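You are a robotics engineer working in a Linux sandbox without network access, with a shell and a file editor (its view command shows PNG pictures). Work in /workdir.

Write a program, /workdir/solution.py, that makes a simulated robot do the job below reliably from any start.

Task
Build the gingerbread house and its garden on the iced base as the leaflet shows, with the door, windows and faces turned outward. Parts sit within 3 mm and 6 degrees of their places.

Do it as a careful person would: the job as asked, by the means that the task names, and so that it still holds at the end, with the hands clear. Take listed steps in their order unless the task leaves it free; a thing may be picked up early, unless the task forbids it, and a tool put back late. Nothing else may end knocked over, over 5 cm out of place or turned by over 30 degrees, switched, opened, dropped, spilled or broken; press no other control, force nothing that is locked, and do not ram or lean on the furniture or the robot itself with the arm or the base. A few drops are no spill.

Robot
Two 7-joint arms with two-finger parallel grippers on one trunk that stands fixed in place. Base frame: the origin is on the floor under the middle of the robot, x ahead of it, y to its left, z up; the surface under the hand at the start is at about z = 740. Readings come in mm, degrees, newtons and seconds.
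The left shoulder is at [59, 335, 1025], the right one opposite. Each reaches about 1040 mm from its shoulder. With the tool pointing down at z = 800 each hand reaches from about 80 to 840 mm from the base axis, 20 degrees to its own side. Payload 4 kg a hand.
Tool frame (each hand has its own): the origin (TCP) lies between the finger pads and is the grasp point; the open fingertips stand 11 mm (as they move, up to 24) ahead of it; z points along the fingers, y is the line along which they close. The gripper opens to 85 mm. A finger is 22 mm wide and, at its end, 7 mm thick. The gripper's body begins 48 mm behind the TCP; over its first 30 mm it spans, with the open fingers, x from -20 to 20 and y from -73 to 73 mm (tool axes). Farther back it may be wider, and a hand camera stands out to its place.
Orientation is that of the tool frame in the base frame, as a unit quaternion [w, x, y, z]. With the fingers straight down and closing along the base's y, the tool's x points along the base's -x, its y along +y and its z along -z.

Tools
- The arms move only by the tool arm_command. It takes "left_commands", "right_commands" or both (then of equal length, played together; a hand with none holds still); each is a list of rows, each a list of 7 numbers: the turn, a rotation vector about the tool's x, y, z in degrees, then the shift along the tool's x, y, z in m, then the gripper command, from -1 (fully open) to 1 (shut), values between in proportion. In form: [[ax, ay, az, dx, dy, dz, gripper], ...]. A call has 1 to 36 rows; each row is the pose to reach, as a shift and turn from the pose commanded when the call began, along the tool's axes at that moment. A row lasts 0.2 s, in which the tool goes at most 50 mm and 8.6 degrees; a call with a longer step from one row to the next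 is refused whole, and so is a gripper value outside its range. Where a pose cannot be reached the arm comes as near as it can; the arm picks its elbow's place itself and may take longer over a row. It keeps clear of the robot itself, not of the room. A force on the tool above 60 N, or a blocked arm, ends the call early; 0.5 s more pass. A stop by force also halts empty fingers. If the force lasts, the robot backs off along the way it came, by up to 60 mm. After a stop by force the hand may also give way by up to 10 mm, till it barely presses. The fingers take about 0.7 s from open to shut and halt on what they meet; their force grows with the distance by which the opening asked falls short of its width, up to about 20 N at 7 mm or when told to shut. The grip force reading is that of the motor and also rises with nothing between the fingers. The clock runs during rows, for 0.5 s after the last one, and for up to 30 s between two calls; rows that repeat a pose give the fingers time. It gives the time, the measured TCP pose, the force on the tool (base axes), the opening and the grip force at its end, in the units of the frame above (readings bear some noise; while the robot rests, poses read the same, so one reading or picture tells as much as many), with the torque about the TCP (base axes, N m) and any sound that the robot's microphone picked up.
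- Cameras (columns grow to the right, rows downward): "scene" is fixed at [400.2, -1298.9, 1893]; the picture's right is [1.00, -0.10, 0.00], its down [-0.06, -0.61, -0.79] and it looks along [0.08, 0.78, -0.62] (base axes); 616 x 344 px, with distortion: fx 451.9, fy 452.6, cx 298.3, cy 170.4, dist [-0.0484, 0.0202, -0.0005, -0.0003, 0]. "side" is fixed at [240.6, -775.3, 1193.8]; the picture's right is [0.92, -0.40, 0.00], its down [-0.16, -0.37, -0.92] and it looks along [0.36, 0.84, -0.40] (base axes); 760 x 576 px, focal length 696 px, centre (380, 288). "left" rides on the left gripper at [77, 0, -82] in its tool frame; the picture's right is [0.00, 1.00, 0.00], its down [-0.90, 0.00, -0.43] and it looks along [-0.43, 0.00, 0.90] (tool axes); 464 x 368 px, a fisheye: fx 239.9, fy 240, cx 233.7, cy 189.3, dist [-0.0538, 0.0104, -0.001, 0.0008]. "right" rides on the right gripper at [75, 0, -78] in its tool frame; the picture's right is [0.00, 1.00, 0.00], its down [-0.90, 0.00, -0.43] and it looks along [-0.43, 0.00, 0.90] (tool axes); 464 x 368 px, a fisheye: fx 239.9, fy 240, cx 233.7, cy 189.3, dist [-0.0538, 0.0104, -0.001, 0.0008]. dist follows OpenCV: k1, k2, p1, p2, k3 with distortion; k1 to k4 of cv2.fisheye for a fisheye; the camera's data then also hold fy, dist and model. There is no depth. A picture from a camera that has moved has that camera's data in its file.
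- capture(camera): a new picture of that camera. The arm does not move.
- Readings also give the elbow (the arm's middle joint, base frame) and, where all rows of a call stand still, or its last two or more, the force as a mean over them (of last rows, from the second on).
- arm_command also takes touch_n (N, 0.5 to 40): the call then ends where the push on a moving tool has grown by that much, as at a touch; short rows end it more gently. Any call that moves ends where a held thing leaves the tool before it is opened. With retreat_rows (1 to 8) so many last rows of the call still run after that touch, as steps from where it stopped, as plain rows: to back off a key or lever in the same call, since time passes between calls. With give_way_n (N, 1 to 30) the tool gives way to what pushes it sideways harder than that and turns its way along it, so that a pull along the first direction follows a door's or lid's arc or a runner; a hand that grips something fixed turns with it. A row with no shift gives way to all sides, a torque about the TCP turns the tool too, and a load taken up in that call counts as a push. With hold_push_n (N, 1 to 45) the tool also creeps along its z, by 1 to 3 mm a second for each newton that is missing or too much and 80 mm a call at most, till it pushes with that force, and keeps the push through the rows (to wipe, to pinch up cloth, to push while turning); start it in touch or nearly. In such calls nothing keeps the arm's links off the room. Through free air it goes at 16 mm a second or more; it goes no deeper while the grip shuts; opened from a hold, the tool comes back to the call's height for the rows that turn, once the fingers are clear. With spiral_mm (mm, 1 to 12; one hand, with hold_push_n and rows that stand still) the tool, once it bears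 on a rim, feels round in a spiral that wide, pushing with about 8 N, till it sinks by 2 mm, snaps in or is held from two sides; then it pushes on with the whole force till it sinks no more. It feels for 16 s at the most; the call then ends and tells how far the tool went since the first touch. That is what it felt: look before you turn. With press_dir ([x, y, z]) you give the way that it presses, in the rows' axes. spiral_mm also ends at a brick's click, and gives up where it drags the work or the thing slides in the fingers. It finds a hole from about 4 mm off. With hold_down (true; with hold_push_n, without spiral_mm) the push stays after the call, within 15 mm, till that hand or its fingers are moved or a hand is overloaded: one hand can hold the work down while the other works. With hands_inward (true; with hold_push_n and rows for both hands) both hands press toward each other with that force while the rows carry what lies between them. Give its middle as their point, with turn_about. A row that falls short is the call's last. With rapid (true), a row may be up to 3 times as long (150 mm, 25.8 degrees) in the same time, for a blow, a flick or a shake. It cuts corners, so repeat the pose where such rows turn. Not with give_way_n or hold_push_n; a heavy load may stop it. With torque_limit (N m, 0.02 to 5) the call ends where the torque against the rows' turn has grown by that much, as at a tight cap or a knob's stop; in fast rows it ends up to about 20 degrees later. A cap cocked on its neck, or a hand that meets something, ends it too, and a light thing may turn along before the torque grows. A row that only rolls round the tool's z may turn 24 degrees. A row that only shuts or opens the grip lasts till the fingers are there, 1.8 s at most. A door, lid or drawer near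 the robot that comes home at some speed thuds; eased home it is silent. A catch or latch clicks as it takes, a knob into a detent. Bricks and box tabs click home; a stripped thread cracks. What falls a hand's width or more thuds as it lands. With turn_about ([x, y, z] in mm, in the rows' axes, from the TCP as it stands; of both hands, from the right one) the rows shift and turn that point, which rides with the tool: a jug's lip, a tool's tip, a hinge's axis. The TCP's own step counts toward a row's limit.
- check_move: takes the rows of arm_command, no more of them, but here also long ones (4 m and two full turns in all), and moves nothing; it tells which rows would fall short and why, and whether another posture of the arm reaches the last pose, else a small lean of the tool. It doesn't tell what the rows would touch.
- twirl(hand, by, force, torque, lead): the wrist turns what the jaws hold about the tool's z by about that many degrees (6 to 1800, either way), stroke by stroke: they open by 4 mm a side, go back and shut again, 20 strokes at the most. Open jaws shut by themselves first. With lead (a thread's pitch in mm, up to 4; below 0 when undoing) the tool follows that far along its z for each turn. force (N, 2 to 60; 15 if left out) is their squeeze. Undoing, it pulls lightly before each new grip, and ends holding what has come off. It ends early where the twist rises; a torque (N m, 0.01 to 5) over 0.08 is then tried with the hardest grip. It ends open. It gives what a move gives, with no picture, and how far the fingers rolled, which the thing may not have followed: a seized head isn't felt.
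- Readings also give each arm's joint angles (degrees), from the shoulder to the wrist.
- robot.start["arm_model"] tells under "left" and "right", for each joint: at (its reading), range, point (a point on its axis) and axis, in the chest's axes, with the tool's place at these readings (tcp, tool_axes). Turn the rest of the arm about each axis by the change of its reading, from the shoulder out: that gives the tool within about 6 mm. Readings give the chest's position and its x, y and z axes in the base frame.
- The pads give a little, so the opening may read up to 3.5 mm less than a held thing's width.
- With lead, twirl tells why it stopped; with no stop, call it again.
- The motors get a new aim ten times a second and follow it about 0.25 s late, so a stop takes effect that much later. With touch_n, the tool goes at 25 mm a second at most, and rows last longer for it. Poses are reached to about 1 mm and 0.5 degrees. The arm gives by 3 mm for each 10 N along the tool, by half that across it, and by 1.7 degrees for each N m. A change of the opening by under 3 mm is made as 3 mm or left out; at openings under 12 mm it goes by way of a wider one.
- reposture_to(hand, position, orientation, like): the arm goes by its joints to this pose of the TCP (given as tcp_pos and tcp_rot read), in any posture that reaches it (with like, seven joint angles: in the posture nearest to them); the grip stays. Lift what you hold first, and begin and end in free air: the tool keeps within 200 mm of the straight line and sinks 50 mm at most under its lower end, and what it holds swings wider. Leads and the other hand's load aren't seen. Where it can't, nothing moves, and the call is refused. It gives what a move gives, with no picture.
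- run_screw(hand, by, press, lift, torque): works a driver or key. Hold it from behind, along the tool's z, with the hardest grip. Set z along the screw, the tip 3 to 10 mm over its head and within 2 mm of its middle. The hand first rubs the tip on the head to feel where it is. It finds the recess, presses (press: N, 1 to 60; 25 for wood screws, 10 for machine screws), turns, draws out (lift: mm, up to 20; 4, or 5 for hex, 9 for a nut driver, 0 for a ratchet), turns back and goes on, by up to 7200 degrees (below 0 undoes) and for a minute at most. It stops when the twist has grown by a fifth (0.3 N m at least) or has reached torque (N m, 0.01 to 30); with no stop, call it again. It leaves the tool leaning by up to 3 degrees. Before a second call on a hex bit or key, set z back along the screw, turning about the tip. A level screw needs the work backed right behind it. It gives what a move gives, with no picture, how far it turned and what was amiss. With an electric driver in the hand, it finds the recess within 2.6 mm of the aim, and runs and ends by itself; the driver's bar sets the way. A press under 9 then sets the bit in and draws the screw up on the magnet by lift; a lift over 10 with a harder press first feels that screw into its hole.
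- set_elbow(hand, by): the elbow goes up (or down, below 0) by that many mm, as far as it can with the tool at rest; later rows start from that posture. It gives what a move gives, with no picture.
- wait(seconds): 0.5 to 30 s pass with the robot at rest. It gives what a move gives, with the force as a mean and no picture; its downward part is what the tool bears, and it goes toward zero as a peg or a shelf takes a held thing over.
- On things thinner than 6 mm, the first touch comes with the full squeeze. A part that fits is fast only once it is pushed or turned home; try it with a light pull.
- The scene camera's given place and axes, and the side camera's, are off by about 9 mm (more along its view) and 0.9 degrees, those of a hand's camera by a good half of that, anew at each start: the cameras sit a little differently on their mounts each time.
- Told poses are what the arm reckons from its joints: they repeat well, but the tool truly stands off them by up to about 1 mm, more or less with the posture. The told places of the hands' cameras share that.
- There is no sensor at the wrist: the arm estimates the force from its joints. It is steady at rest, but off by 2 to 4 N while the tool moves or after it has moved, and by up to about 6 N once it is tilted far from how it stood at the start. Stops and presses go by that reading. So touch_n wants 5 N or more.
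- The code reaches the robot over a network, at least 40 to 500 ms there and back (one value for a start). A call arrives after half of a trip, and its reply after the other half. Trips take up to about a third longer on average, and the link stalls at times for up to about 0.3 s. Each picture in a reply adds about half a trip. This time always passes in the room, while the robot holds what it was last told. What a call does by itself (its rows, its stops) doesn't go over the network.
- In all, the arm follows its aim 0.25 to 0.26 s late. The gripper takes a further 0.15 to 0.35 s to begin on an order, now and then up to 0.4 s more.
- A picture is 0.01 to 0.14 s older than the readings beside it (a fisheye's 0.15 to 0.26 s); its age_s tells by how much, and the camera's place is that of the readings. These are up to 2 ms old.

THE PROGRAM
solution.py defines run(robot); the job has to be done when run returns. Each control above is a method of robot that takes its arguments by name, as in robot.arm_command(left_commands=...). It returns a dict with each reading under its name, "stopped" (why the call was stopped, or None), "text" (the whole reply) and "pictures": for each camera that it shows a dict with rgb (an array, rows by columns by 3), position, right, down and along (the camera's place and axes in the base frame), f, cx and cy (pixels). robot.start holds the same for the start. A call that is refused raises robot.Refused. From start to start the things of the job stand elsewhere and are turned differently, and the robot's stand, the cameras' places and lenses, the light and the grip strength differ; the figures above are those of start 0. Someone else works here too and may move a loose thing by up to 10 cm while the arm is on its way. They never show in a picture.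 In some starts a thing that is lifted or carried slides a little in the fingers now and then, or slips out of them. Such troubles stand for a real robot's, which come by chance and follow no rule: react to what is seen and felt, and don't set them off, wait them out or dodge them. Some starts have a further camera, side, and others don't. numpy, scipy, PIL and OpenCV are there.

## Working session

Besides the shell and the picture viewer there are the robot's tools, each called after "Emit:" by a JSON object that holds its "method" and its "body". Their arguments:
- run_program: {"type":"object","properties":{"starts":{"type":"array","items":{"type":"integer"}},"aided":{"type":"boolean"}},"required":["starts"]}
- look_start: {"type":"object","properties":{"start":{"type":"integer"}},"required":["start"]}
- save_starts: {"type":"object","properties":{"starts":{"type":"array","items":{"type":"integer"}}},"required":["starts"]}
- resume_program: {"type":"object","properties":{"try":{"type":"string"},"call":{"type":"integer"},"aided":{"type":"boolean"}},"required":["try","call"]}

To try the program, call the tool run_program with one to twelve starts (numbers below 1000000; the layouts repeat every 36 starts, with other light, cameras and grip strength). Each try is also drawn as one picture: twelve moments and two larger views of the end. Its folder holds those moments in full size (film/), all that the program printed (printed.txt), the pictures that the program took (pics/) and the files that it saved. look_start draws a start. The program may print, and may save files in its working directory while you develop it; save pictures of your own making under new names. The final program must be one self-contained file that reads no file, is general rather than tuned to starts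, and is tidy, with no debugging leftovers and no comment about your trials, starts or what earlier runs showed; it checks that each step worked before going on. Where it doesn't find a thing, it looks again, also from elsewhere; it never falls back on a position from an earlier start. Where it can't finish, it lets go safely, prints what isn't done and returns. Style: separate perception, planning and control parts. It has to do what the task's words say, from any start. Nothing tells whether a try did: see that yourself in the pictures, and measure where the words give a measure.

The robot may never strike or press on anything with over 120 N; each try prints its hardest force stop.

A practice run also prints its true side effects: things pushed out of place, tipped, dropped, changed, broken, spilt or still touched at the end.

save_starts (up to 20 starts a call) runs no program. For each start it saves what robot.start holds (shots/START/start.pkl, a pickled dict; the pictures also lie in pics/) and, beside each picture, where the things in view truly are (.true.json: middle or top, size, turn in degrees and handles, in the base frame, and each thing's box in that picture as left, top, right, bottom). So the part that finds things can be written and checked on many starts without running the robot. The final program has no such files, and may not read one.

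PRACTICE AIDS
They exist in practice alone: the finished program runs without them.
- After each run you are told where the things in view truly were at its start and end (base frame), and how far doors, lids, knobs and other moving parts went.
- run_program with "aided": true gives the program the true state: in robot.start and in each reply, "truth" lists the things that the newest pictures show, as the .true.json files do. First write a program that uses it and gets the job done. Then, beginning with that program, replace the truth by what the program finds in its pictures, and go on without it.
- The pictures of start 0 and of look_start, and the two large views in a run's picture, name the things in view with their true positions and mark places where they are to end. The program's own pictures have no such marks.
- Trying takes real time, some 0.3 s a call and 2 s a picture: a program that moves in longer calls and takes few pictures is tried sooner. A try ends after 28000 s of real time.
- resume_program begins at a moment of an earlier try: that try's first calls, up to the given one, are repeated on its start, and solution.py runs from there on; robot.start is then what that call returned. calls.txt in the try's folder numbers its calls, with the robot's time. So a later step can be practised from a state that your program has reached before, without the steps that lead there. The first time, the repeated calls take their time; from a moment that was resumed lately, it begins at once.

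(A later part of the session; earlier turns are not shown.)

```bash
cd /workdir && cat src/6_job.py
```

```text
# =====================================================================================
# The job
# =====================================================================================

NOWHERE = frame(x=-5000)
NUDGES = [(0, 0), (0, 0), (1.8, 0), (-1.8, 0), (0, 1.4), (0, -1.4)]
CALIBRATION_VIEWS = [(160, 130), (70, 65), (130, 0), (70, -65), (110, -130)]
LOOKOUTS = [(500, 210), (680, 100), (420, 400), (680, 380), (380, 60), (810, 280)]


def persist(action, tries):
    """Does an action, and again after each setback."""
    for _ in range(tries):
        try:
            return action()
        except Setback as setback:
            reason = str(setback)
            print("Setback: %s." % reason)
    raise Trouble(reason)


class Builder:
    def __init__(self, robot):
        readings = dict(robot.start)
        self.arms = {side: Arm(robot, side, readings) for side in SHOULDERS}
        self.arms["left"].other, self.arms["right"].other = self.arms["right"], self.arms["left"]
        self.scene, self.steps, self.filled = Scene(), leaflet_steps(), {}
        self.origin = None, None    # where the part in the hand came from
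        self.misplaced = None       # a part and its place, while it is being set again
        self.base = self.scene.add(Thing("base", BASE, NOWHERE))
        for name, contents in RACK_CONTENTS.items():
            rack = self.scene.add(Thing(name, RACK, NOWHERE))
            for entry in contents:
                self.scene.add(Thing(*entry, rack))
        for name, model in (("first roof", ROOF), ("second roof", ROOF), ("leaflet", LEAFLET)):
            self.scene.add(Thing(name, model, NOWHERE))
        self.stick = self.scene.add(Thing("peppermint stick", STICK, NOWHERE))

    # ---- Looking

    def use(self, side):
        """Gives one arm, with the other out of its way."""
        self.park(self.arms[side].other)
        return self.arms[side]

    def park(self, arm):
        spot = np.array([380.0, 620.0 * arm.sign, 1090.0])
        if norm(arm.pose[:3, 3] - spot) > 30:
            arm.travel(tool_pose(arm.side, spot, -UP, np.clip(arm.twist, -140, 140)), self.scene)

    def look_at(self, side, target, distance, twist_angle=None, tilt=(0.0, 0.0, 0.0)):
        arm = self.use(side)
        twist_angle = np.clip(arm.twist, -140, 140) if twist_angle is None else twist_angle
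        arm.travel(gaze(side, target, distance, twist_angle, tilt), self.scene, None if arm.load else 85.0)
        return arm.look()

    def look_around(self, near):
        """Pictures of the whole table, one by one, beginning near a point."""
        spots = [np.array([x, y * sign, TABLE_Z]) for x, y in LOOKOUTS for sign in (1, -1)]
        for spot in sorted(spots, key=lambda spot: norm(spot - near)):
            yield self.look_at("left" if spot[1] > 0 else "right", spot, 260, 0.0 if spot[0] > 750 else None)

    def search(self, thing):
        """Finds a thing that lies on the table."""
        if thing is not self.stick and thing.model not in FOOTPRINTS:
            raise Trouble("the %s has fallen over" % thing.name)
        for view in self.look_around(thing.pose[:3, 3]):
            if self.spot_stick([view]) if thing is self.stick else locate(self.scene, [view], thing):
                return
        raise Trouble("the %s was not found" % thing.name)

    def search_if_lost(self, thing):
        if not in_work_area(thing.pose[:3, 3]):
            self.search(thing)

    def spot_stick(self, views):
        pose = find_stick(self.scene, views)
        if pose is not None:
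            same_way = pose[:3, 0] @ self.stick.pose[:3, 0] > 0
            self.stick.put(pose if same_way else along_line(pose[:3, 3], -pose[:3, 0]), None)
        return pose is not None

    def raise_hands(self):
        for arm in sorted(self.arms.values(), key=lambda arm: arm.sign * arm.pose[1, 3]):
            arm.travel(tool_pose(arm.side, np.array([500.0, 210.0 * arm.sign, 1160.0]), -UP, 145.0 * arm.sign), self.scene)

    def survey(self):
        """Finds all things from high above, then works out the errors of arms and cameras at the base."""
        self.raise_hands()
        overviews = [arm.look() for arm in self.arms.values()]
        things = [thing for thing in self.scene if thing.model in FOOTPRINTS]
        for thing in [thing for thing in things if not locate(self.scene, overviews, thing)]:
            self.search(thing)
        views = [self.look_at(side, self.base.pose[:3, 3], distance, angle * self.arms[side].sign, 0.25 * direction(90 + 144 * k))
                 for side in ("right", "left") for k, (distance, angle) in enumerate(CALIBRATION_VIEWS)]
        before = [(arm.calibration, arm.calibration.values) for arm in self.arms.values()]
        calibrate(views + overviews, self.scene, False)
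        if min(calibrate(views + overviews, self.scene, not lies_on_stick(self.base))[:len(views)]) < 0.5:
            for calibration, values in before:
                calibration.values = values
            raise Setback("the base could not be measured")
        for thing in things[1:]:
            locate(self.scene, overviews, thing)
            thing.put(on_table(thing.model, thing.pose), None)
        self.stick.put(NOWHERE, None)
        if not lies_on_stick(self.base):
            self.spot_stick(views + overviews)

    def anchor_base(self):
        """Measures the base anew after it has moved."""
        self.search(self.base)
        side = min(self.arms, key=lambda side: self.arms[side].load is not None)
        views = [self.look_at(side, self.base.pose[:3, 3], 190, angle) for angle in (-70, 70)]
        if not confirm(self.scene, views, self.base):
            raise Setback("the base does not keep still")

    def sight(self, view, part):
        """Refits a part that is to be picked up. Tells whether it was seen."""
        if part is self.stick:
            return self.spot_stick([view])
        support = part.parent or part
        if support is not self.base and not confirm(self.scene, [view], support):
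            return False
        if part.parent:
            sigma = IN_HOLE if part.model is CANE else IN_SLOT if support is self.base else IN_RACK
            fit = self.scene.fit([view], part, sigma, (12, 6, 3, 2))
            part.correct(fit.change)
            return fit.score > 0.3
        return True

    # ---- Handling

    def pick(self, pick):
        """Takes hold of a part."""
        arm, part, hold = self.use(pick.side), pick.part, pick.hold
        tip = np.array([0.0, 0.0, fingertip(hold.wide)])

        def above(rise):
            tool = pick.tool(pick.lean, rise)
            return within_reach(arm.side, tool, apply(tool, tip))

        expected = part.pose
        arm.travel(above(55), self.scene, pick.opening(pick.lean))
        if not self.sight(arm.look(), part):
            self.search(part.parent or part)
            raise Setback("the %s was not in its place" % part.name)
        if max(gap(expected, part.pose)) > 12:
            raise Setback("the %s has moved" % part.name)
        if pick.opening(pick.lean) > arm.asked + 3:
            arm.grip(pick.opening(pick.lean))
        arm.follow([above(40)], 15)
        if arm.follow([above(rise) for rise in (25, 15, 0)], 3.5, touch_n=TOUCH):
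            arm.follow([above(rise) for rise in (15, 25, 55)], 10)
            raise Setback("the hand touched something at the %s" % part.name)
        if arm.asked > hold.wide + 3:
            arm.grip(hold.wide)
        if not arm.grasp(hold):
            arm.follow([above(rise) for rise in (15, 25, 55)], 10)
            raise Setback("the hand missed the %s" % part.name)
        error = to_step(inverse(arm.pose) @ pick.tool(pick.lean)) * (1, 0, 1, 0, 1, 0)
        self.origin = part.parent, part.local
        part.parent, part.local, arm.load = arm, from_step(error) @ inverse(hold.tool), part

    def seat(self, plan, support):
        """Where the held part is let go."""
        return (support.pose if support else np.eye(4)) @ plan.goal @ plan.place.release

    def watch(self, plan, support):
        """Measures the held part and what it goes into, with the hand's own camera. False if the base is not there."""
        arm, part = self.arms[plan.pick.side], plan.pick.part
        view = arm.look()
        if support is self.base and not register(self.scene, view):
            return False
        if plan.pick.hold.by_faces:
            part.correct(self.scene.fit([view], part, SIDEWAYS, (6, 3, 2), arm.pose @ frame(z=12)).change)
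            measure_edge_on(self.scene, view, part, arm.pose, SLIPS)
        else:
            measure_in_hand(self.scene, view, part, arm.pose)
        if part.model is CANE and support is self.base:
            measure_stem(self.scene, view, part)
        return True

    def line_up(self, plan, support):
        """Holds the part over its place and measures both, again if they were far from where they were thought to be."""
        arm, part = self.arms[plan.pick.side], plan.pick.part
        for _ in range(4):
            hover = self.seat(plan, support) @ plan.hover
            if max(gap(part.pose, hover)) > 12:
                self.use(arm.side).travel(hover @ inverse(part.local), self.scene)
            else:
                arm.follow([hover @ inverse(part.local)], 5)
            if not self.watch(plan, support):
                self.anchor_base()
            elif gap(part.pose, self.seat(plan, support) @ plan.hover)[0] < 4:
                return

    def went_in(self, plan, goal):
        """Tells whether the held part is well into its place. One that missed has slid up between the fingers."""
        arm, part, seen = self.arms[plan.pick.side], plan.pick.part, True
        if plan.pick.hold.by_faces:
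            measure_edge_on(self.scene, arm.look(), part, arm.pose, RISES)
        elif part.model is not STICK:
            seen = measure_rise(self.scene, arm.look(), part)
        return (inverse(goal) @ part.pose)[2, 3] < (0.6 if seen else 0.25) * min(plan.place.depth, TAB_DEPTH)

    def put(self, plan, support):
        """Brings the held part to its place and lets go once it is in."""
        arm, part, place = self.arms[plan.pick.side], plan.pick.part, plan.place
        for nudge in NUDGES:
            self.line_up(plan, support)
            goal, held = self.seat(plan, support) @ frame(*nudge), part.local
            arm.follow([goal @ plan.over(place.depth + rise) @ inverse(held) for rise in (HOVER, 3)], 5)
            way = [(goal @ plan.over(rise) - part.pose)[:3, 3] for rise in (place.entry + 1, 0)]
            arm.shift(way, 2.5, touch_n=TOUCH)
            stop = (inverse(goal) @ part.pose)[2, 3]
            if self.went_in(plan, goal):
                return self.let_go(plan.pick, support)
            part.local = held @ frame(z=np.clip(max(place.entry, TAB_DEPTH) + 2 - stop, 0, (inverse(held) @ part.local)[2, 3]))
            arm.shift([goal[:3, 2] * (place.depth + HOVER - (inverse(goal) @ part.pose)[2, 3])], 5)
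        raise Setback("the %s does not go in" % part.name)

    def let_go(self, pick, support):
        arm = self.arms[pick.side]
        away = arm.unload(support).pose[:3, :3] @ pick.hold.way_out
        arm.grip(pick.hold.loose)
        back = shifted(arm.pose, away * 50)
        arm.follow([shifted(arm.pose, away * 25), within_reach(arm.side, back, back[:3, 3])], 10)

    def spin(self, cane, angle):
        """Turns a cane in its hole."""
        pick, rack = spinning_pick(self.scene, cane, angle), cane.parent
        self.pick(pick)
        self.arms[pick.side].follow([spun(cane.pose, part) @ inverse(cane.local) for part in np.linspace(0, angle, 13)[1:]], 5)
        self.let_go(pick, rack)

    def carry(self, plan, support):
        """Takes a part to a place, or back to where it was if that fails."""
        arm, part = self.arms[plan.pick.side], plan.pick.part
        try:
            if plan.pick.spin:
                self.spin(part, plan.pick.spin)
                plan.pick.spin = 0
            self.pick(plan.pick)
            arm.carry_off(self.seat(plan, support) @ plan.hover @ inverse(part.local), self.scene)
            self.put(plan, support)
        except Dropped:
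            self.search(part)
            raise
        except Trouble:
            origin, local = self.origin
            with contextlib.suppress(Trouble):
                if arm.load:
                    self.put(Plan(plan.pick, Place("old place", part.model, [local]), local), origin)
            if arm.load:
                self.set_down(arm)
                raise Trouble("the %s had to be laid aside" % part.name) from None
            raise

    def set_down(self, arm):
        """Lowers a part that can go nowhere onto a free spot of the table, or else onto what lies under it."""
        def drop():
            return UP * (TABLE_Z - apply(arm.load.pose, arm.load.model.cloud)[:, 2].min())

        with contextlib.suppress(Trouble):
            across = (parking_places(self.scene, np.zeros(3))[0].poses[0] - arm.load.pose)[:3, 3] * (1, 1, 0)
            arm.travel(shifted(arm.pose, across + drop() + UP * 25), self.scene)
        with contextlib.suppress(Trouble):
            if arm.load:
                arm.shift([drop()], 3.5, touch_n=TOUCH)
                arm.unload(None)
            arm.grip(arm.opening + 12)
            arm.shift([UP * 40], 8)

    def check(self, plan):
        """Tells whether a part that was let go sits in its place; None if it cannot be seen."""
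        arm, part = self.arms[plan.pick.side], plan.pick.part
        part.put(self.base.pose @ plan.goal, self.base)
        verdict, goal = None, plan.goal @ frame(*part.model.middle)
        for pose in itertools.islice(viewpoints(self.scene, arm.side, arm.twist, part), 3):
            arm.travel(pose, self.scene, 85.0)
            view = arm.look()
            if register(self.scene, view) and measure(self.scene, view, part, ROD_LET_GO.get(part.model, LET_GO)):
                error = to_step(inverse(goal) @ part.local @ frame(*part.model.middle))
                verdict = bool(np.less((norm(error[:2]), norm(error[3:])), plan.place.slack).all() and -4 < error[2] < 2.5)
                if verdict:
                    break
        return verdict

    def move_base(self, move):
        """Moves the base over the table and measures it anew."""
        if move is None:
            raise Trouble("the base cannot be moved")
        hands, before = [(self.arms[side], tool) for side, tool in move.tools.items()], self.base.pose
        arm, line = self.use(hands[0][0].side), unit(move.shift)
        for hand, tool in hands:
            above = shifted(tool, UP * 40)
            hand.travel(within_reach(hand.side, above, above[:3, 3]), self.scene, 85.0)
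        if register(self.scene, arm.look()) and max(gap(before, self.base.pose)) < 3:
            if not any(hand.follow([shifted(tool, UP * 20), tool], 4, touch_n=TOUCH) for hand, tool in hands):
                if len(hands) == 2:
                    arm.heave(move.shift)
                else:
                    arm.shift([move.shift + line * Move.GAP], 5, touch_n=2 * TOUCH)
                self.base.put(shifted(before, line * ((arm.pose - hands[0][1])[:3, 3] @ line - Move.GAP)), None)
            for hand, tool in hands:
                back = 6 * unit((tool - before)[:3, 3] * (1, 1, 0))
                hand.shift([back, back + UP * 25], 6)
        persist(self.anchor_base if self.filled else self.survey, 3)

    # ---- The steps

    def level_base(self):
        """Gets the stick from under the base, if it lies there."""
        for _ in range(12):
            if not lies_on_stick(self.base):
                return
            self.move_base(baring_move(self.scene))
        raise Trouble("the stick cannot be got from under the base")

    def make_room(self):
        """Moves the stick out of the way, and the base to where all its places are within reach."""
        for _ in range(5):
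            with contextlib.suppress(Trouble):      # a stick that cannot be seen yet is not in the way
                self.search_if_lost(self.stick)
            push = reaching_push(self.scene, self.steps, [self.stick])
            shift = push.shift if push else np.zeros(3)
            if min(stick_margins(self.scene, shift)) < STICK_ROOM:
                if plan := parking_plan(self.scene, shift, picks_for(self.scene, self.stick)):
                    self.carry(plan, None)
                elif stick_margins(self.scene, shift)[2] < 30:
                    push = freeing_push(self.scene)
            if push is None:
                return
            self.move_base(push)

    def best_plan(self, parts, places):
        plans = step_plans(self.scene, parts, places, self.base.pose)
        return pair_up(plans, self.base.pose)[0][1] or pair_up(plans, self.base.pose, 1.035)[0][1]

    def fill_next(self):
        """Fills one of the places of the first step that is not done."""
        places, used = self.open_steps()[0], self.filled.values()
        parts = [thing for thing in self.scene if thing.model is places[0].model and thing.name not in used]
        self.search_if_lost(parts[0])
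        plan = self.best_plan(*self.misplaced or (parts, places))
        if plan is None:
            if push := reaching_push(self.scene, self.open_steps()):
                self.move_base(push)
            raise Setback("the %s is out of reach" % places[0].name)
        self.carry(plan, self.base)
        verdict, pair = self.check(plan), ([plan.pick.part], [plan.place])
        if verdict is False and not self.misplaced and self.best_plan(*pair):
            self.misplaced = pair
            raise Setback("the %s does not sit in its place" % plan.place.name)
        if verdict is None and plan.pick.part.model not in ROD_LET_GO:
            raise Trouble("the %s is not seen in its place" % plan.place.name)
        if not verdict:
            print("The %s could not be confirmed in its place." % plan.place.name)
        self.filled[plan.place.name], self.misplaced = plan.pick.part.name, None

    def open_steps(self):
        steps = ([place for place in places if place.name not in self.filled] for places in self.steps)
        return [places for places in steps if places]

    def build(self):
        try:
            persist(self.survey, 3)
            persist(self.level_base, 6)
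            persist(self.make_room, 5)
            while self.open_steps():
                persist(self.fill_next, 6)
        except Trouble as trouble:
            missing = [place.name for places in self.open_steps() for place in places]
            print("Stopped: %s. Not done: %s." % (trouble, ", ".join(missing)))
        with contextlib.suppress(Trouble):
            self.raise_hands()


def run(robot):
    Builder(robot).build()
```

```bash
cd /workdir && cat src/4_planning.py | head -330
```

```text
# =====================================================================================
# Planning
# =====================================================================================

SHOULDERS = {"left": np.array([59.0, 335.0, 1025.0]), "right": np.array([59.0, -335.0, 1025.0])}
UPPER_ARM, FOREARM, WRIST = 421.0, 314.5, 309.5
MAX_REACH, MAX_TWIST = 726.0, 162.0
FINGERS_DOWN = frame(ry=180)
NEAR_EDGE = 275.0       # nothing is moved nearer to the robot than this, lest it leave the table
STICK_ROOM = 85.0       # the stick can be picked up beside the house from this distance to the base
HOVER = 10.0     # how far a held part stays from everything while it is lined up


class Trouble(Exception):
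    """A step did not work or cannot be done."""


def forearm(side, point, axis):
    """The forearm's direction and the wrist's distance from the shoulder, for a TCP and a tool axis."""
    reach = point - WRIST * axis - SHOULDERS[side]
    line, distance = unit(reach), np.clip(norm(reach, axis=-1, keepdims=True), 200.0, 733.0)
    along = (UPPER_ARM ** 2 - FOREARM ** 2 + distance ** 2) / (2 * distance)
    across = unit(np.cross(UP, line))
    elbow = unit(np.cross(line, across) + across * (0.3 if side == "left" else -0.3))
    return unit(line * (distance - along) - elbow * np.sqrt(UPPER_ARM ** 2 - along ** 2)), norm(reach, axis=-1)


def tool_pose(side, point, axis, twist_angle):
    """The pose with this TCP and tool axis in which the last joint stands at about this angle."""
    y = unit(np.cross(axis, forearm(side, point, axis)[0]))
    return make_pose(np.c_[np.cross(y, axis), y, axis], point) @ frame(rz=twist_angle)


def posture(side, poses):
    """For tool poses: the wrist's distance from the shoulder, its bend and its twist."""
    x, y, axis, point = np.moveaxis(poses[..., :3, :], -1, 0)
    arm, distance = forearm(side, point, axis)
    bend = np.arccos(np.clip(dot(arm, axis), -1, 1))
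    return distance, np.degrees(bend), np.degrees(np.arctan2(-dot(arm, y), dot(arm, x)))


def twist(side, poses):
    return posture(side, poses)[2]


def strain(side, poses):
    """How near the arm is to its limits in tool poses; over 1 is out of reach."""
    distance, bend, turn = posture(side, poses)
    near_trunk = np.maximum(420 - poses[..., 0, 3] + WRIST * poses[..., 0, 2], 0) / 220
    return np.max(np.abs([(distance - 540) / (MAX_REACH - 540), (bend - 62) / 50, turn / MAX_TWIST, near_trunk]), axis=0)


def within_reach(side, pose, pivot, limit=MAX_REACH):
    """The pose, leaned about a point toward the shoulder as far as the arm's length needs."""
    for _ in range(8):
        wrist = pose[:3, 3] - WRIST * pose[:3, 2]
        excess = norm(wrist - SHOULDERS[side]) - limit
        if excess < 0.1:
            break
        axis = np.cross(unit(wrist - SHOULDERS[side]), wrist - pivot)
        pose = turned(pose, unit(axis) * min(math.degrees(excess / norm(axis)), 10.0), pivot)
    return pose


def gaze(side, target, distance, twist_angle, tilt=(0.0, 0.0, 0.0)):
    """A tool pose that points down at a target from a distance, so that its camera has it in clear view."""
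    axis = unit(0.15 * unit(target - SHOULDERS[side]) - UP + tilt)
    leaned = within_reach(side, tool_pose(side, target - axis * distance, axis, 0.0), target, 700.0)
    return tool_pose(side, leaned[:3, 3], leaned[:3, 2], twist_angle)


def clearance(boxes, pose, cloud):
    """The distance of boxes, given in the frame of a pose, from the table and from a cloud of points."""
    free = (np.minimum(boxes[:, 0] * pose[2, :3], boxes[:, 1] * pose[2, :3]).sum(1) + pose[2, 3]).min() - TABLE_Z
    free, points = min(free, 20.0), pose[:3, :3].T @ (cloud - pose[:3, 3]).T
    points = points[:, ((points > boxes.min((0, 1))[:, None] - 20) & (points < boxes.max((0, 1))[:, None] + 20)).all(0)]
    beyond = np.maximum(np.maximum(boxes[:, 0, :, None] - points, points - boxes[:, 1, :, None]), 0)
    return min(free, math.sqrt((beyond ** 2).sum(1).min(initial=np.inf)))


def raised(side, course, length, start, end, openings, load, cloud, low=False):
    """Poses along a course (the pose at a share of the way and a height), raised until the hand and its load are clear."""
    boxes = np.r_[finger_boxes(min(openings)), hand_boxes(max(openings))]
    pivot = UP * fingertip(min(openings)) if load is None else load.local[:3, 3]

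    def room(pose):
        free = clearance(boxes, pose, cloud)
        return free if load is None else min(free, clearance(load.model.bounds[None], pose @ load.local, cloud) + 6 * low)

    ends = [(pose[:3, 3], room(pose)) for pose in (start, end)]

    @functools.cache
    def station(share, z):
        """The pose there, and whether it is too near to something."""
        pose = course(share, z)
        pose = within_reach(side, pose, apply(pose, pivot), MAX_REACH + 3)
        return pose, room(pose) < min([18.0] + [0.7 * free - 0.5 + 0.2 * norm(pose[:3, 3] - at) for at, free in ends])

    shares = np.linspace(0, 1, 2 + int(length / 12))
    heights = np.interp(shares, (0, 1), (start[2, 3], end[2, 3]))
    if load:
        heights[1:-1] = heights.min() + (0 if low else 20)
    for _ in range(45):
        heights = np.max(heights - length * np.abs(shares - shares[:, None]) * (2 if low else 1), axis=1)
        poses, tight = zip(*map(station, shares, heights))
        if not any(tight):
            return [*poses, end]
        heights += 8 * np.array(tight)
    raise Trouble("no clear way for the %s hand" % side)


def route(side, start, start_twist, end, openings, load, cloud):
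    """The straight way from start to end, over what stands between them."""
    turn = twist(side, end) - start_twist

    def course(share, z):
        axis, point = (start + (end - start) * share)[:3, 2:].T
        return tool_pose(side, np.r_[point[:2], z], unit(axis), start_twist + turn * share)

    length = norm((end - start)[:2, 3]) + 1.5 * abs(turn) + 100 * norm((end - start)[:3, 2])
    return raised(side, course, length, start, end, openings, load, cloud)


def low_route(side, start, start_twist, end, openings, load, cloud):
    """The way that holds a load high, where a fall would break it, for the shortest time.

    The load stays level and is turned on its way to a point beside its goal. It is tilted at the last.
    """
    first, last = start @ load.local, end @ load.local
    turn = start_twist - twist(side, end)
    turn += (heading(last) - heading(first) - turn + 180) % 360 - 180
    tilts = [to_step(inverse(level(pose)) @ pose) for pose in (first, last)]
    across = unit(np.cross(UP, (last - first)[:3, 3]))

    def by_way_of(aside, bulge):
        corner = norm((shifted(last, aside) - first)[:2, 3]) + abs(turn) + abs(bulge) + 1
        length = corner + norm(aside)

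        def course(share, z):
            early, late = min(share * length / corner, 1.0), smooth(1 - (1 - share) * length / max(norm(aside), 110))
            point = (first[:3, 3] + (last - first)[:3, 3] * early + across * bulge * math.sin(math.pi * early)
                     + aside * np.interp(share * length, (0, corner, length), (0, 1, 0)))
            pose = frame(*point, rz=heading(first) + turn * early) @ from_step(tilts[0] * (1 - early) + tilts[1] * late)
            pose = pose @ inverse(load.local)
            return shifted(pose, UP * (z - pose[2, 3]))

        return raised(side, course, length, start, end, openings, load, cloud, True)

    def risk(way):
        tools = np.array(even_steps(way, 10.0, 2.8))
        loads = (tools @ load.local)[:, :3, 3]
        if strain(side, tools).max() > 1.04 or loads[:, 0].min() < min(loads[0, 0] - 1, NEAR_EDGE + 20):
            return np.inf
        return sum(0.05 + smooth((z - TABLE_Z - 25) / 80) for z in loads[:, 2])

    def ranked(asides, bulges):
        found = []
        for aside, bulge in itertools.product(asides, bulges):
            with contextlib.suppress(Trouble):
                found.append((risk(way := by_way_of(aside, bulge)), way, aside))
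        return sorted(found, key=lambda entry: entry[0])

    def has_room(aside):
        waiting = frame(*(last[:3, 3] + aside)[:2], TABLE_Z + 35, rz=heading(last))
        return unit(aside) @ unit((last - first)[:3, 3]) < 0.8 and clearance(load.model.bounds[None], waiting, cloud) > 5

    plain = ranked(filter(has_room, (direction(angle) * size for angle in range(0, 360, 30) for size in (60, 105, 150, 195))), [0])
    bent = ranked([aside for _, _, aside in plain[:4]], (-100, -50, 50, 100))
    return min([route(side, start, start_twist, end, openings, load, cloud)] + [way for _, way, _ in plain[:1] + bent[:1]], key=risk)


def viewpoints(scene, side, twist_now, part):
    """Poses from which a hand's camera sees a part face on, the best first and each from another side."""
    target = apply(part.pose, part.model.middle)
    normal = part.pose[:3, 2] if part.model in (ROOF, STICK) else part.pose[:3, 1]
    cloud, others = scene.cloud(), solids_of([thing for thing in scene if thing is not part])
    axes = [-direction(turn) * direction(tilt)[1] - UP * direction(tilt)[0] for turn in range(0, 360, 30) for tilt in (10, 28)]
    poses = np.array([tool_pose(side, target - axis * distance, axis, angle)
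                      for axis in axes for distance in (110, 150) for angle in range(-135, 136, 45)])
    poses = poses[strain(side, poses) < 0.95]
    eyes, points = poses[:, :3, :3] @ CAMERA + poses[:, :3, 3], apply(part.pose, part.model.cloud[::5])
    seen = (first_hits(others, eye, points - eye)[0] > 0.99 for eye in eyes)
    worth = (np.abs(unit(eyes - target) @ normal) * [share.mean() for share in seen]
             - norm(eyes - target, axis=1) / 1000 - np.abs(twist(side, poses) - twist_now) / 1500)
    taken = []
    for k in np.argsort(-worth):
        if all(norm(eyes[k] - eye) > 110 for eye in taken) and clearance(hand_boxes(85), poses[k], cloud) >= 20:
            taken.append(eyes[k])
            yield poses[k]


class Hold:
    """A way to hold a thing: the tool's pose in the thing's frame and the openings that go with it.

    The open hand comes and goes along the thing's z, or along its own axis if 'axial'.
    """

    def __init__(self, anchor, depth, width, squeezed, play, cost, leans=(0,), axial=False):
        self.tool = anchor @ FINGERS_DOWN @ frame(z=depth - fingertip(width))
        self.way_out = anchor[:3, 2] if axial else UP
        self.width, self.squeezed, self.cost, self.leans = width, squeezed, cost, np.array(leans)
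        self.wide, self.loose, self.by_faces = width + 2 * play, width + play, width == 7


def face_hold(anchor, cost):
    """A cookie by its faces. It breaks in a harder grip, and it may be leaned in its slot for reach."""
    return Hold(anchor, 12, 7, 6.4, 8, cost, (0, -3, 3, -6, 6))


def cookie_holds(*anchors):
    """With the hand tilted in the cookie's plane."""
    return [face_hold(frame(x, 0, z, ry=tilt) @ frame(rz=flip), abs(tilt) / 35 + abs(x) / 12)
            for x, z in anchors for tilt in (0, -12, 12, -24, 24, -35, 35) for flip in (0, 180)]


def peg_holds():
    """A gable by one of its pegs, which lets the hand lean far out of its plane."""
    x, z = on_slope(31, 2)
    return [Hold(frame(rz=turn) @ frame(x, 0, z, ry=PITCH) @ frame(rx=tilt, z=abs(tilt) / 16) @ frame(rz=flip), 0, 18, 17.2, 6, 5,
                 axial=True)
            for turn in (0, 180) for tilt in (-24, -14, 14, 24) for flip in (-90, 90)]


def branch_holds():
    """By the branches on one side, which leaves room for the forked tree."""
    return [face_hold(frame(rz=turn) @ frame(7 + direction(tilt) @ (11, 12, 0), 0, 60 - tilt / 4, ry=tilt) @ frame(rz=flip), tilt / 35)
            for turn in (0, 180) for tilt in (0, 12, 24, 35) for flip in (0, 180)]


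def tip_holds():
    """A tree by the tips of its top branches, which lets the hand lean far out of its plane."""
    return [Hold(frame(z=57, rx=tilt) @ frame(rz=turn), 10, 41, 39.6, 6, 4 + abs(tilt) / 35)
            for tilt in (-15, 15, -25, 25, -35, 35) for turn in (-90, 90)]


def knob_holds():
    """By the knob, with the lowest corner of the fingers just clear of the roof."""
    return [Hold(frame(z=8 + np.abs(direction(tilt)) @ (12, 11, 0), ry=tilt, rz=turn), 12, 19.2, 17.8, 8, abs(tilt) / 40)
            for turn in range(0, 360, 30) for tilt in (0, -14, 14, -27, 27, -40, 40)]


def cane_holds():
    """Across the hook, which keeps the hand slim toward the house."""
    return [Hold(frame(10.2, shift, 57 - abs(tilt) / 9, rx=tilt) @ frame(rz=turn), 12, 29, 24.5, 6,
                 abs(tilt) / 35 + abs(shift) / 12)
            for shift in (0, -6, 6) for tilt in (0, -12, 12, -24, 24, -35, 35) for turn in (-90, 90)]


def stick_holds(spots, squeezed):
    """From above, with the lowest corner of the fingers just under the stick's axis."""
    return [Hold(frame(x + 7 * np.sign(tilt), 0, 11 * abs(direction(tilt)[1]) - 3.4, ry=tilt) @ frame(rz=flip),
                 0, 10, squeezed, 7, abs(tilt) / 4 + abs(x) / 20)
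            for x in spots for tilt in (0, -12, 12, -24, 24) for flip in (0, 180)]


HOLDS = {DOOR_GABLE: cookie_holds((0, 103)) + peg_holds(), WINDOW_GABLE: cookie_holds((0, 103)) + peg_holds(),
         WALL: cookie_holds((0, 62)), FENCE: cookie_holds((0, 24), (-12, 24), (12, 24), (-24, 24), (24, 24)),
         MAN: cookie_holds((0, 57)), SNOWMAN: cookie_holds((0, 47)), FORKED_TREE: cookie_holds((0, 58)) + tip_holds(),
         POINTED_TREE: branch_holds() + tip_holds(), ROOF: knob_holds(), CANE: cane_holds(),
         STICK: stick_holds((0, -25, 25, -50, 50), 7.2)}


class Place:
    """Where a part belongs: its equally good poses, and its way there along its own z.

    The part is clear of all at 'depth' above its seat, meets what guides it at 'entry', and is let
    go at 'drop' above its seat. It is set again if it is seen off by more than 'slack' (mm, degrees).
    It is lined up 'aside' along its y, where it shows against the icing rather than against its slot.
    """

    def __init__(self, name, model, poses, depth=TAB_DEPTH, entry=TAB_DEPTH, drop=0.0, slack=(4.0, 6.0), aside=0.0):
        self.name, self.model, self.poses, self.release = name, model, poses, frame(z=drop)
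        self.depth, self.entry, self.slack, self.aside = depth, entry, slack, aside


def leaflet_steps():
    """The places on the base in the order of the leaflet; those in one list take parts that are alike."""
    house = frame(HOUSE_X, np.mean(GABLE_Y))
    slot = {name: frame(*centre) for name, centre in GARDEN_SLOTS.items()}
    x, z = on_slope(ROOF_SIZE[0] / 2 + 0.5, 0)
    ridge = house @ frame(z=APEX + STICK_RADIUS / direction(90 - PITCH)[0])
    sides = (("right", 0), ("left", 180))
    return [[Place("door gable", DOOR_GABLE, [frame(HOUSE_X, GABLE_Y[0])])],
            [Place("window gable", WINDOW_GABLE, [frame(HOUSE_X, GABLE_Y[1], rz=180)])],
            [Place(name + " wall", WALL, [house @ frame(rz=turn) @ frame(50, rz=90)], 80, 40) for name, turn in sides],
            [Place(name + " roof", ROOF, [house @ frame(rz=turn) @ frame(x, 0, z, ry=PITCH)], 14, 12, 0.5) for name, turn in sides],
            *([Place(name, model, [slot[name]], aside=-10)]
              for name, model in (("gingerbread man", MAN), ("snowman", SNOWMAN), ("forked tree", FORKED_TREE))),
            [Place("peppermint stick", STICK, [ridge @ frame(rz=turn) for turn in (-90, 90)], 10, 3, 1.0, (2.4, 6.0))],
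            [Place(name + " fence", FENCE, [slot[name + " fence"]], aside=10) for name, _ in sides],
            [Place("pointed tree", POINTED_TREE, [slot["forked tree"] @ frame(rz=turn) for turn in (-90, 90)], 76, 40)],
            [Place(name + " cane", CANE, [frame(x, CANE_Y, rz=turn)], 9, 9, 1.0, (4.0, 10.0))
             for (name, turn), x in zip(sides, CANE_X[::-1])]]


def strain_cost(side, tools, limit=1.0):
    """The cost of reaching each of some groups of tool poses; infinite beyond the limit."""
    worst = strain(side, tools).max(-1)
    return np.where(worst > limit, np.inf, 6 * np.maximum(worst - 0.6, 0) ** 2 + 100 * np.maximum(worst - 0.95, 0))


def crowding_cost(tools, opening, cloud):
    free = min(clearance(hand_boxes(opening), tool, cloud) for tool in tools)
    return max(10 - free, 0) / 5 if free > 0.5 else np.inf


class Pick:
    """The cheapest way for one hand to take a part in one hold. A cane may first be given a spin in its hole."""

    def __init__(self, side, part, hold, cloud, spin=0):
        self.side, self.part, self.hold, self.spin, self.cost = side, part, hold, spin, np.inf
        tools = np.array([[self.tool(lean, rise) for rise in (0, TAB_DEPTH + 3)] for lean in hold.leans])
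        costs = hold.cost + 0.25 * np.abs(hold.leans) + abs(spin) / 90 + strain_cost(side, tools)
        for k in np.argsort(costs):
            if costs[k] < self.cost:
                cost = costs[k] + crowding_cost(tools[k], self.opening(hold.leans[k]), cloud)
                if cost < self.cost:
                    self.cost, self.lean, self.twist = cost, hold.leans[k], twist(side, tools[k, 0])

    def tool(self, lean, rise=0.0):
        start = along_line(*self.part.pose[:3, [3, 0]].T) if len(self.hold.leans) > 1 else spun(self.part.pose, self.spin)
        return start @ frame(rx=lean) @ frame(*self.hold.way_out * rise) @ self.hold.tool

    def opening(self, lean):
        """Wide enough to pass the top of a part that does not yet lean as the hand does."""
        if len(self.hold.leans) == 1:
            return self.hold.wide
        top = apply(inverse(self.tool(lean)) @ self.part.pose, (0, 0, self.part.model.bounds[1, 2]))
        return self.hold.wide + 2 * abs(top[1])
```

```bash
cd /workdir && cat src/4_planning.py | tail -n +331
```

```text
class Plan:
    """A pick, and the pose of a place to which it brings the part.

    A cane's tip is steered along the camera's line of sight, so that it does not matter how far
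    off the tip is. The roof must not stand in that line.
    """

    def __init__(self, pick, place, goal):
        self.pick, self.place, self.goal, self.cost = pick, place, goal, pick.cost
        eye = apply(pick.hold.tool, CAMERA)
        self.slope = eye * (1, 1, 0) / (eye[2] + TAB_DEPTH) * (place.model is CANE)
        self.hover = shifted(self.over(place.depth + HOVER), (0, place.aside, 0) - 4 * unit(self.slope))
        self.tools = np.array([goal @ place.release @ pose @ pick.hold.tool for pose in (np.eye(4), self.hover)])
        toward_house = goal[1, :3] @ self.slope
        self.cost += np.inf if toward_house > 0.22 else 2.0 * (toward_house > -0.2 and place.model is CANE)

    def over(self, rise):
        """The part's pose on its way down, relative to where it is let go."""
        return frame(*(UP * rise + self.slope * max(rise - self.place.entry - 1, 0)))


def picks_for(scene, part):
    """The ways to take a part that touch nothing else."""
    cloud = scene.cloud(without=[part])
    cloud = cloud[norm(cloud - part.pose[:3, 3], axis=1) < 300]
    spins = (0, -90, 90) if part.model is CANE and part.parent.model is RACK else (0,)
    picks = (Pick(side, part, hold, cloud, spin) for side in SHOULDERS for hold in HOLDS[part.model] for spin in spins)
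    return [pick for pick in picks if pick.cost < np.inf]


def spinning_pick(scene, cane, angle):
    """The best way to hold a cane for a spin in its hole."""
    cloud = scene.cloud(without=[cane])

    def cost(pick):
        way = np.array([turned(pick.tool(0), UP * angle * share, cane.pose[:3, 3]) for share in (0.25, 0.5, 0.75, 1.0)])
        return pick.cost + strain_cost(pick.side, way) + crowding_cost(way, pick.hold.loose, cloud) + 99 * (abs(pick.twist - angle) > 170)

    return min((pick for pick in picks_for(scene, cane) if not pick.spin), key=cost)


def crossing_cost(scene, roof, goal):
    """The cost of the tall things, other than the house, between a roof and the front of its eave."""
    cloud = scene.cloud(without=scene.family(scene["base"]) + [roof])
    way = np.linspace(roof.pose[:3, 3], goal[:3, 3] + direction(heading(goal)) * 130, 12)
    return np.mean([(cloud[norm((cloud - point)[:, :2], axis=1) < 100, 2] - TABLE_Z - 20).max(initial=0) for point in way]) / 6


def step_plans(scene, parts, places, origin):
    """The plans for each pair of a part and a place, whose poses are given in the frame 'origin'."""
    plans = {}
    for part in parts:
        cloud, picks = scene.cloud(without=[part]), picks_for(scene, part)
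        for place in places:
            near = cloud[norm(cloud - (origin @ place.poses[0])[:3, 3], axis=1) < 300]
            plans[part, place] = [Plan(pick, place, goal) for pick in picks for goal in place.poses]
            crossing = crossing_cost(scene, part, origin @ place.poses[0]) if part.model is ROOF else 0.0
            for plan in (plan for plan in plans[part, place] if plan.cost < np.inf):
                plan.cost += crowding_cost(origin @ plan.tools, plan.pick.hold.loose, near) + crossing
    return plans


def cheapest(plans, origin, limit):
    """The cost of the best of some plans, with the reach at the place, and that plan. 99 stands for none."""
    best = (99.0, None)
    for side in SHOULDERS:
        own = [plan for plan in plans if plan.pick.side == side and plan.cost < np.inf]
        if own:
            tools = origin @ np.array([plan.tools for plan in own])
            turning = np.abs(twist(side, tools[:, 0]) - [plan.pick.twist for plan in own]) / 400
            costs = strain_cost(side, tools, limit) + turning + [plan.cost for plan in own]
            best = min(best, (costs.min(), own[costs.argmin()]), key=lambda entry: entry[0])
    return best


def pair_up(plans, origin, limit=1.0):
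    """Pairs like parts with their places at the least cost. Gives the costs and plans, cheapest first."""
    parts, places = (list(dict.fromkeys(keys)) for keys in zip(*plans))
    best = {pair: cheapest(options, origin, limit) for pair, options in plans.items()}
    pairings = [[best[pair] for pair in zip(order, places)] for order in itertools.permutations(parts)]
    return sorted(min(pairings, key=lambda pairing: sum(cost for cost, _ in pairing)), key=lambda entry: entry[0])


def forecast(scene, steps):
    """The plans of all steps, each made as if those before were done and the base stood free."""
    scene, result = scene.copy(), []
    base = scene["base"]
    base.put(shifted(level(base.pose), (0, 3000, 0)), None)
    for places in steps:
        parts = [thing for thing in scene if thing.model is places[0].model and thing.parent is not base]
        if places[0].model is not STICK:
            result.append(step_plans(scene, parts, places, base.pose))
        for part, place in zip(parts, places):
            part.put(base.pose @ place.poses[0], base)
    return result


class Move:
    """A shift of the base by open fingers behind its edges: one hand pushes it, two hands lift it between them."""

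    GAP = 7.0

    def __init__(self, tools, shift):
        self.tools, self.shift = tools, shift


def edge_tools(base, turn, skew, tilts):
    """Tool poses behind the edge that faces away from a side of the base, for a push through its middle at a skew."""
    depth, width = BASE_SIZE[:2] if turn % 180 == 0 else BASE_SIZE[1::-1]
    along = np.clip(-depth / 2 * math.tan(math.radians(skew)), 56 - width / 2, width / 2 - 56)
    edge = base.pose @ frame(rz=turn) @ frame(-depth / 2, along)
    for deepest, tilt, flip in itertools.product((12.0, 7.5, 4.5), tilts, (0, 180)):
        c, s = direction(tilt)[:2]
        drop = deepest - 11 * abs(s)
        foot = level(edge) @ frame(-Move.GAP - (11 + max(s, 0) * drop) / c, 0, -drop, ry=tilt)
        yield foot @ frame(rz=flip) @ FINGERS_DOWN @ frame(z=-fingertip(85))


class Leeway:
    """How far the base, and a hand at its edge, can be shifted without touching anything else."""

    def __init__(self, scene, ignored=()):
        self.base, self.everything = scene["base"], scene.cloud(without=ignored)
        self.cloud = scene.cloud(without=scene.family(self.base) + [scene["peppermint stick"]])
        around = [thing for thing in scene if thing.parent is None and thing.model not in (BASE, STICK)]
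        self.feet = [apply(thing.pose, thing.model.cloud[thing.model.cloud[:, 2] < 30]) for thing in around]

    def of_base(self, line):
        """Ever longer shifts along a line."""
        needed = [min(margin(BASE, self.base.pose, foot) - 1, 15) for foot in self.feet]
        nearest = apply(self.base.pose, BASE.cloud)[:, 0].min()

        def free(shift):
            return (all(margin(BASE, shifted(self.base.pose, shift), foot) >= need for foot, need in zip(self.feet, needed))
                    and nearest + shift[0] >= min(nearest, NEAR_EDGE))

        return list(itertools.takewhile(free, np.outer(np.arange(12, 200, 12), line)))

    def of_hand(self, sides, tools, shifts):
        """The hand and its pose that go along with the most of these shifts, and those shifts."""
        best = ((0, 0.0), None, None)
        for side, tool in itertools.product(sides, [tool for tool in tools if clearance(hand_boxes(85), tool, self.everything) > 1]):
            way = [tool] + [shifted(tool, shift + unit(shift) * Move.GAP) for shift in shifts]
            way = list(itertools.takewhile(lambda pose: strain(side, pose) < 1 and clearance(hand_boxes(85), pose, self.cloud) > 3, way))
            if way:
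                cost = strain_cost(side, np.array(way)) + slant(tool @ FINGERS_DOWN) / 35 + tool[2, 3] / 4
                best = max(best, ((len(way) - 1, -cost), side, tool), key=lambda option: option[0])
        return {best[1]: best[2]}, shifts[:best[0][0]]


def pushes(scene, ignored=()):
    """The straight pushes of the base by one hand."""
    leeway, base = Leeway(scene, ignored), scene["base"]
    for turn, skew in itertools.product(range(0, 360, 90), range(-27, 28, 9)):
        tools, shifts = leeway.of_hand(SHOULDERS, edge_tools(base, turn, skew, (0, 12, -12, 24, -24, 35)),
                                       leeway.of_base(direction(heading(base.pose) + turn + skew)))
        yield from (Move(tools, shift) for shift in shifts)


def lifts(scene, way):
    """The straight moves of the base between both hands that lead more or less one way."""
    leeway, base = Leeway(scene), scene["base"]
    to_the_right = max(range(0, 360, 90), key=lambda turn: -direction(heading(base.pose) + turn)[1])
    for line in (line for line in map(direction, range(0, 360, 12)) if line @ way > 0.3):
        tools, shifts = {}, leeway.of_base(line)
        for side, turn in zip(SHOULDERS, (to_the_right, to_the_right + 180)):
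            tool, shifts = leeway.of_hand([side], edge_tools(base, turn, 0, (0, -12)), shifts)
            tools.update(tool)
        yield from (Move(tools, shift) for shift in shifts)


def reaching_push(scene, steps, ignored=()):
    """The push that best brings the places of some steps within reach; None if they are, or if none helps."""
    plans, origin = forecast(scene, steps), level(scene["base"].pose)

    def cost(shift):
        return sum(cost for step in plans for cost, _ in pair_up(step, shifted(origin, shift), 0.99)) + norm(shift) / 15

    if (now := cost(np.zeros(3))) < 99:
        return None
    push = min(pushes(scene, ignored), key=lambda push: cost(push.shift), default=None)
    return push if push and cost(push.shift) < now - 50 else None


def stick_margins(scene, shift):
    """How far the stick is from the base at the start, the middle and the end of a shift."""
    stick = stick_axis(scene["peppermint stick"].pose)
    return [margin(BASE, shifted(scene["base"].pose, shift * share), stick) for share in (0, 0.5, 1)]


def freeing_push(scene):
    """A short push of the base away from the stick, or else one that shoves the stick a little, to make room for that."""
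    options = [(stick_margins(scene, push.shift)[2], push) for push in pushes(scene)]
    wanted = 60 if any(free > 28 for free, _ in options) else -30
    return min(options, key=lambda option: abs(option[0] - wanted) + (norm(option[1].shift) + option[1].shift[0]) / 8,
               default=(0, None))[1]


def baring_move(scene):
    """The next move that works the stick out from under the base.

    The stick stays behind when the base is lifted and moved downhill. Where there is no room for
    that, the base is pushed uphill, which rolls the stick along and makes the room.
    """
    downhill = unit(scene["base"].pose[:3, 2] * (1, 1, 0))
    lift = max(lifts(scene, downhill), key=lambda move: move.shift @ downhill, default=None)
    if lift and lift.shift @ downhill > 30:
        return lift
    return max(pushes(scene), key=lambda move: -move.shift @ downhill, default=None)


def parking_places(scene, shift):
    """Free spots on the table for the stick, clear of the base's way, the best first."""
    base = scene["base"]
    cloud = np.vstack([scene.cloud(without=[scene["peppermint stick"]])[::2]]
                      + [apply(shifted(base.pose, shift * share), BASE.cloud[::3]) for share in (0.5, 1)])

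    def worth(spot):
        from_base = min(margin(BASE, shifted(base.pose, step), stick_axis(spot)) for step in (0, shift))
        return min(margin(STICK, spot, cloud), 45) + min(from_base, STICK_ROOM + 10) - norm(spot[:2, 3] - (480, 0)) / 30

    spots = [frame(x, y, TABLE_Z + STICK_RADIUS, rz=turn) for x in range(340, 741, 25) for y in range(-400, 401, 40)
             for turn in (0, 45, 90, 135)]
    spots = sorted((spot for spot in spots if stick_axis(spot)[:, 0].min() > NEAR_EDGE + 15), key=worth, reverse=True)
    return [Place("free spot", STICK, [spot, spot @ frame(rz=180)], 20, 3, 0.5) for spot in spots[:40]]


def parking_plan(scene, shift, picks):
    """The plan that brings the stick to the best free spot with one of some picks, or None."""
    for place in parking_places(scene, shift):
        if plan := cheapest([Plan(pick, place, goal) for pick in picks for goal in place.poses], np.eye(4), 0.95)[1]:
            return plan
    return None
```

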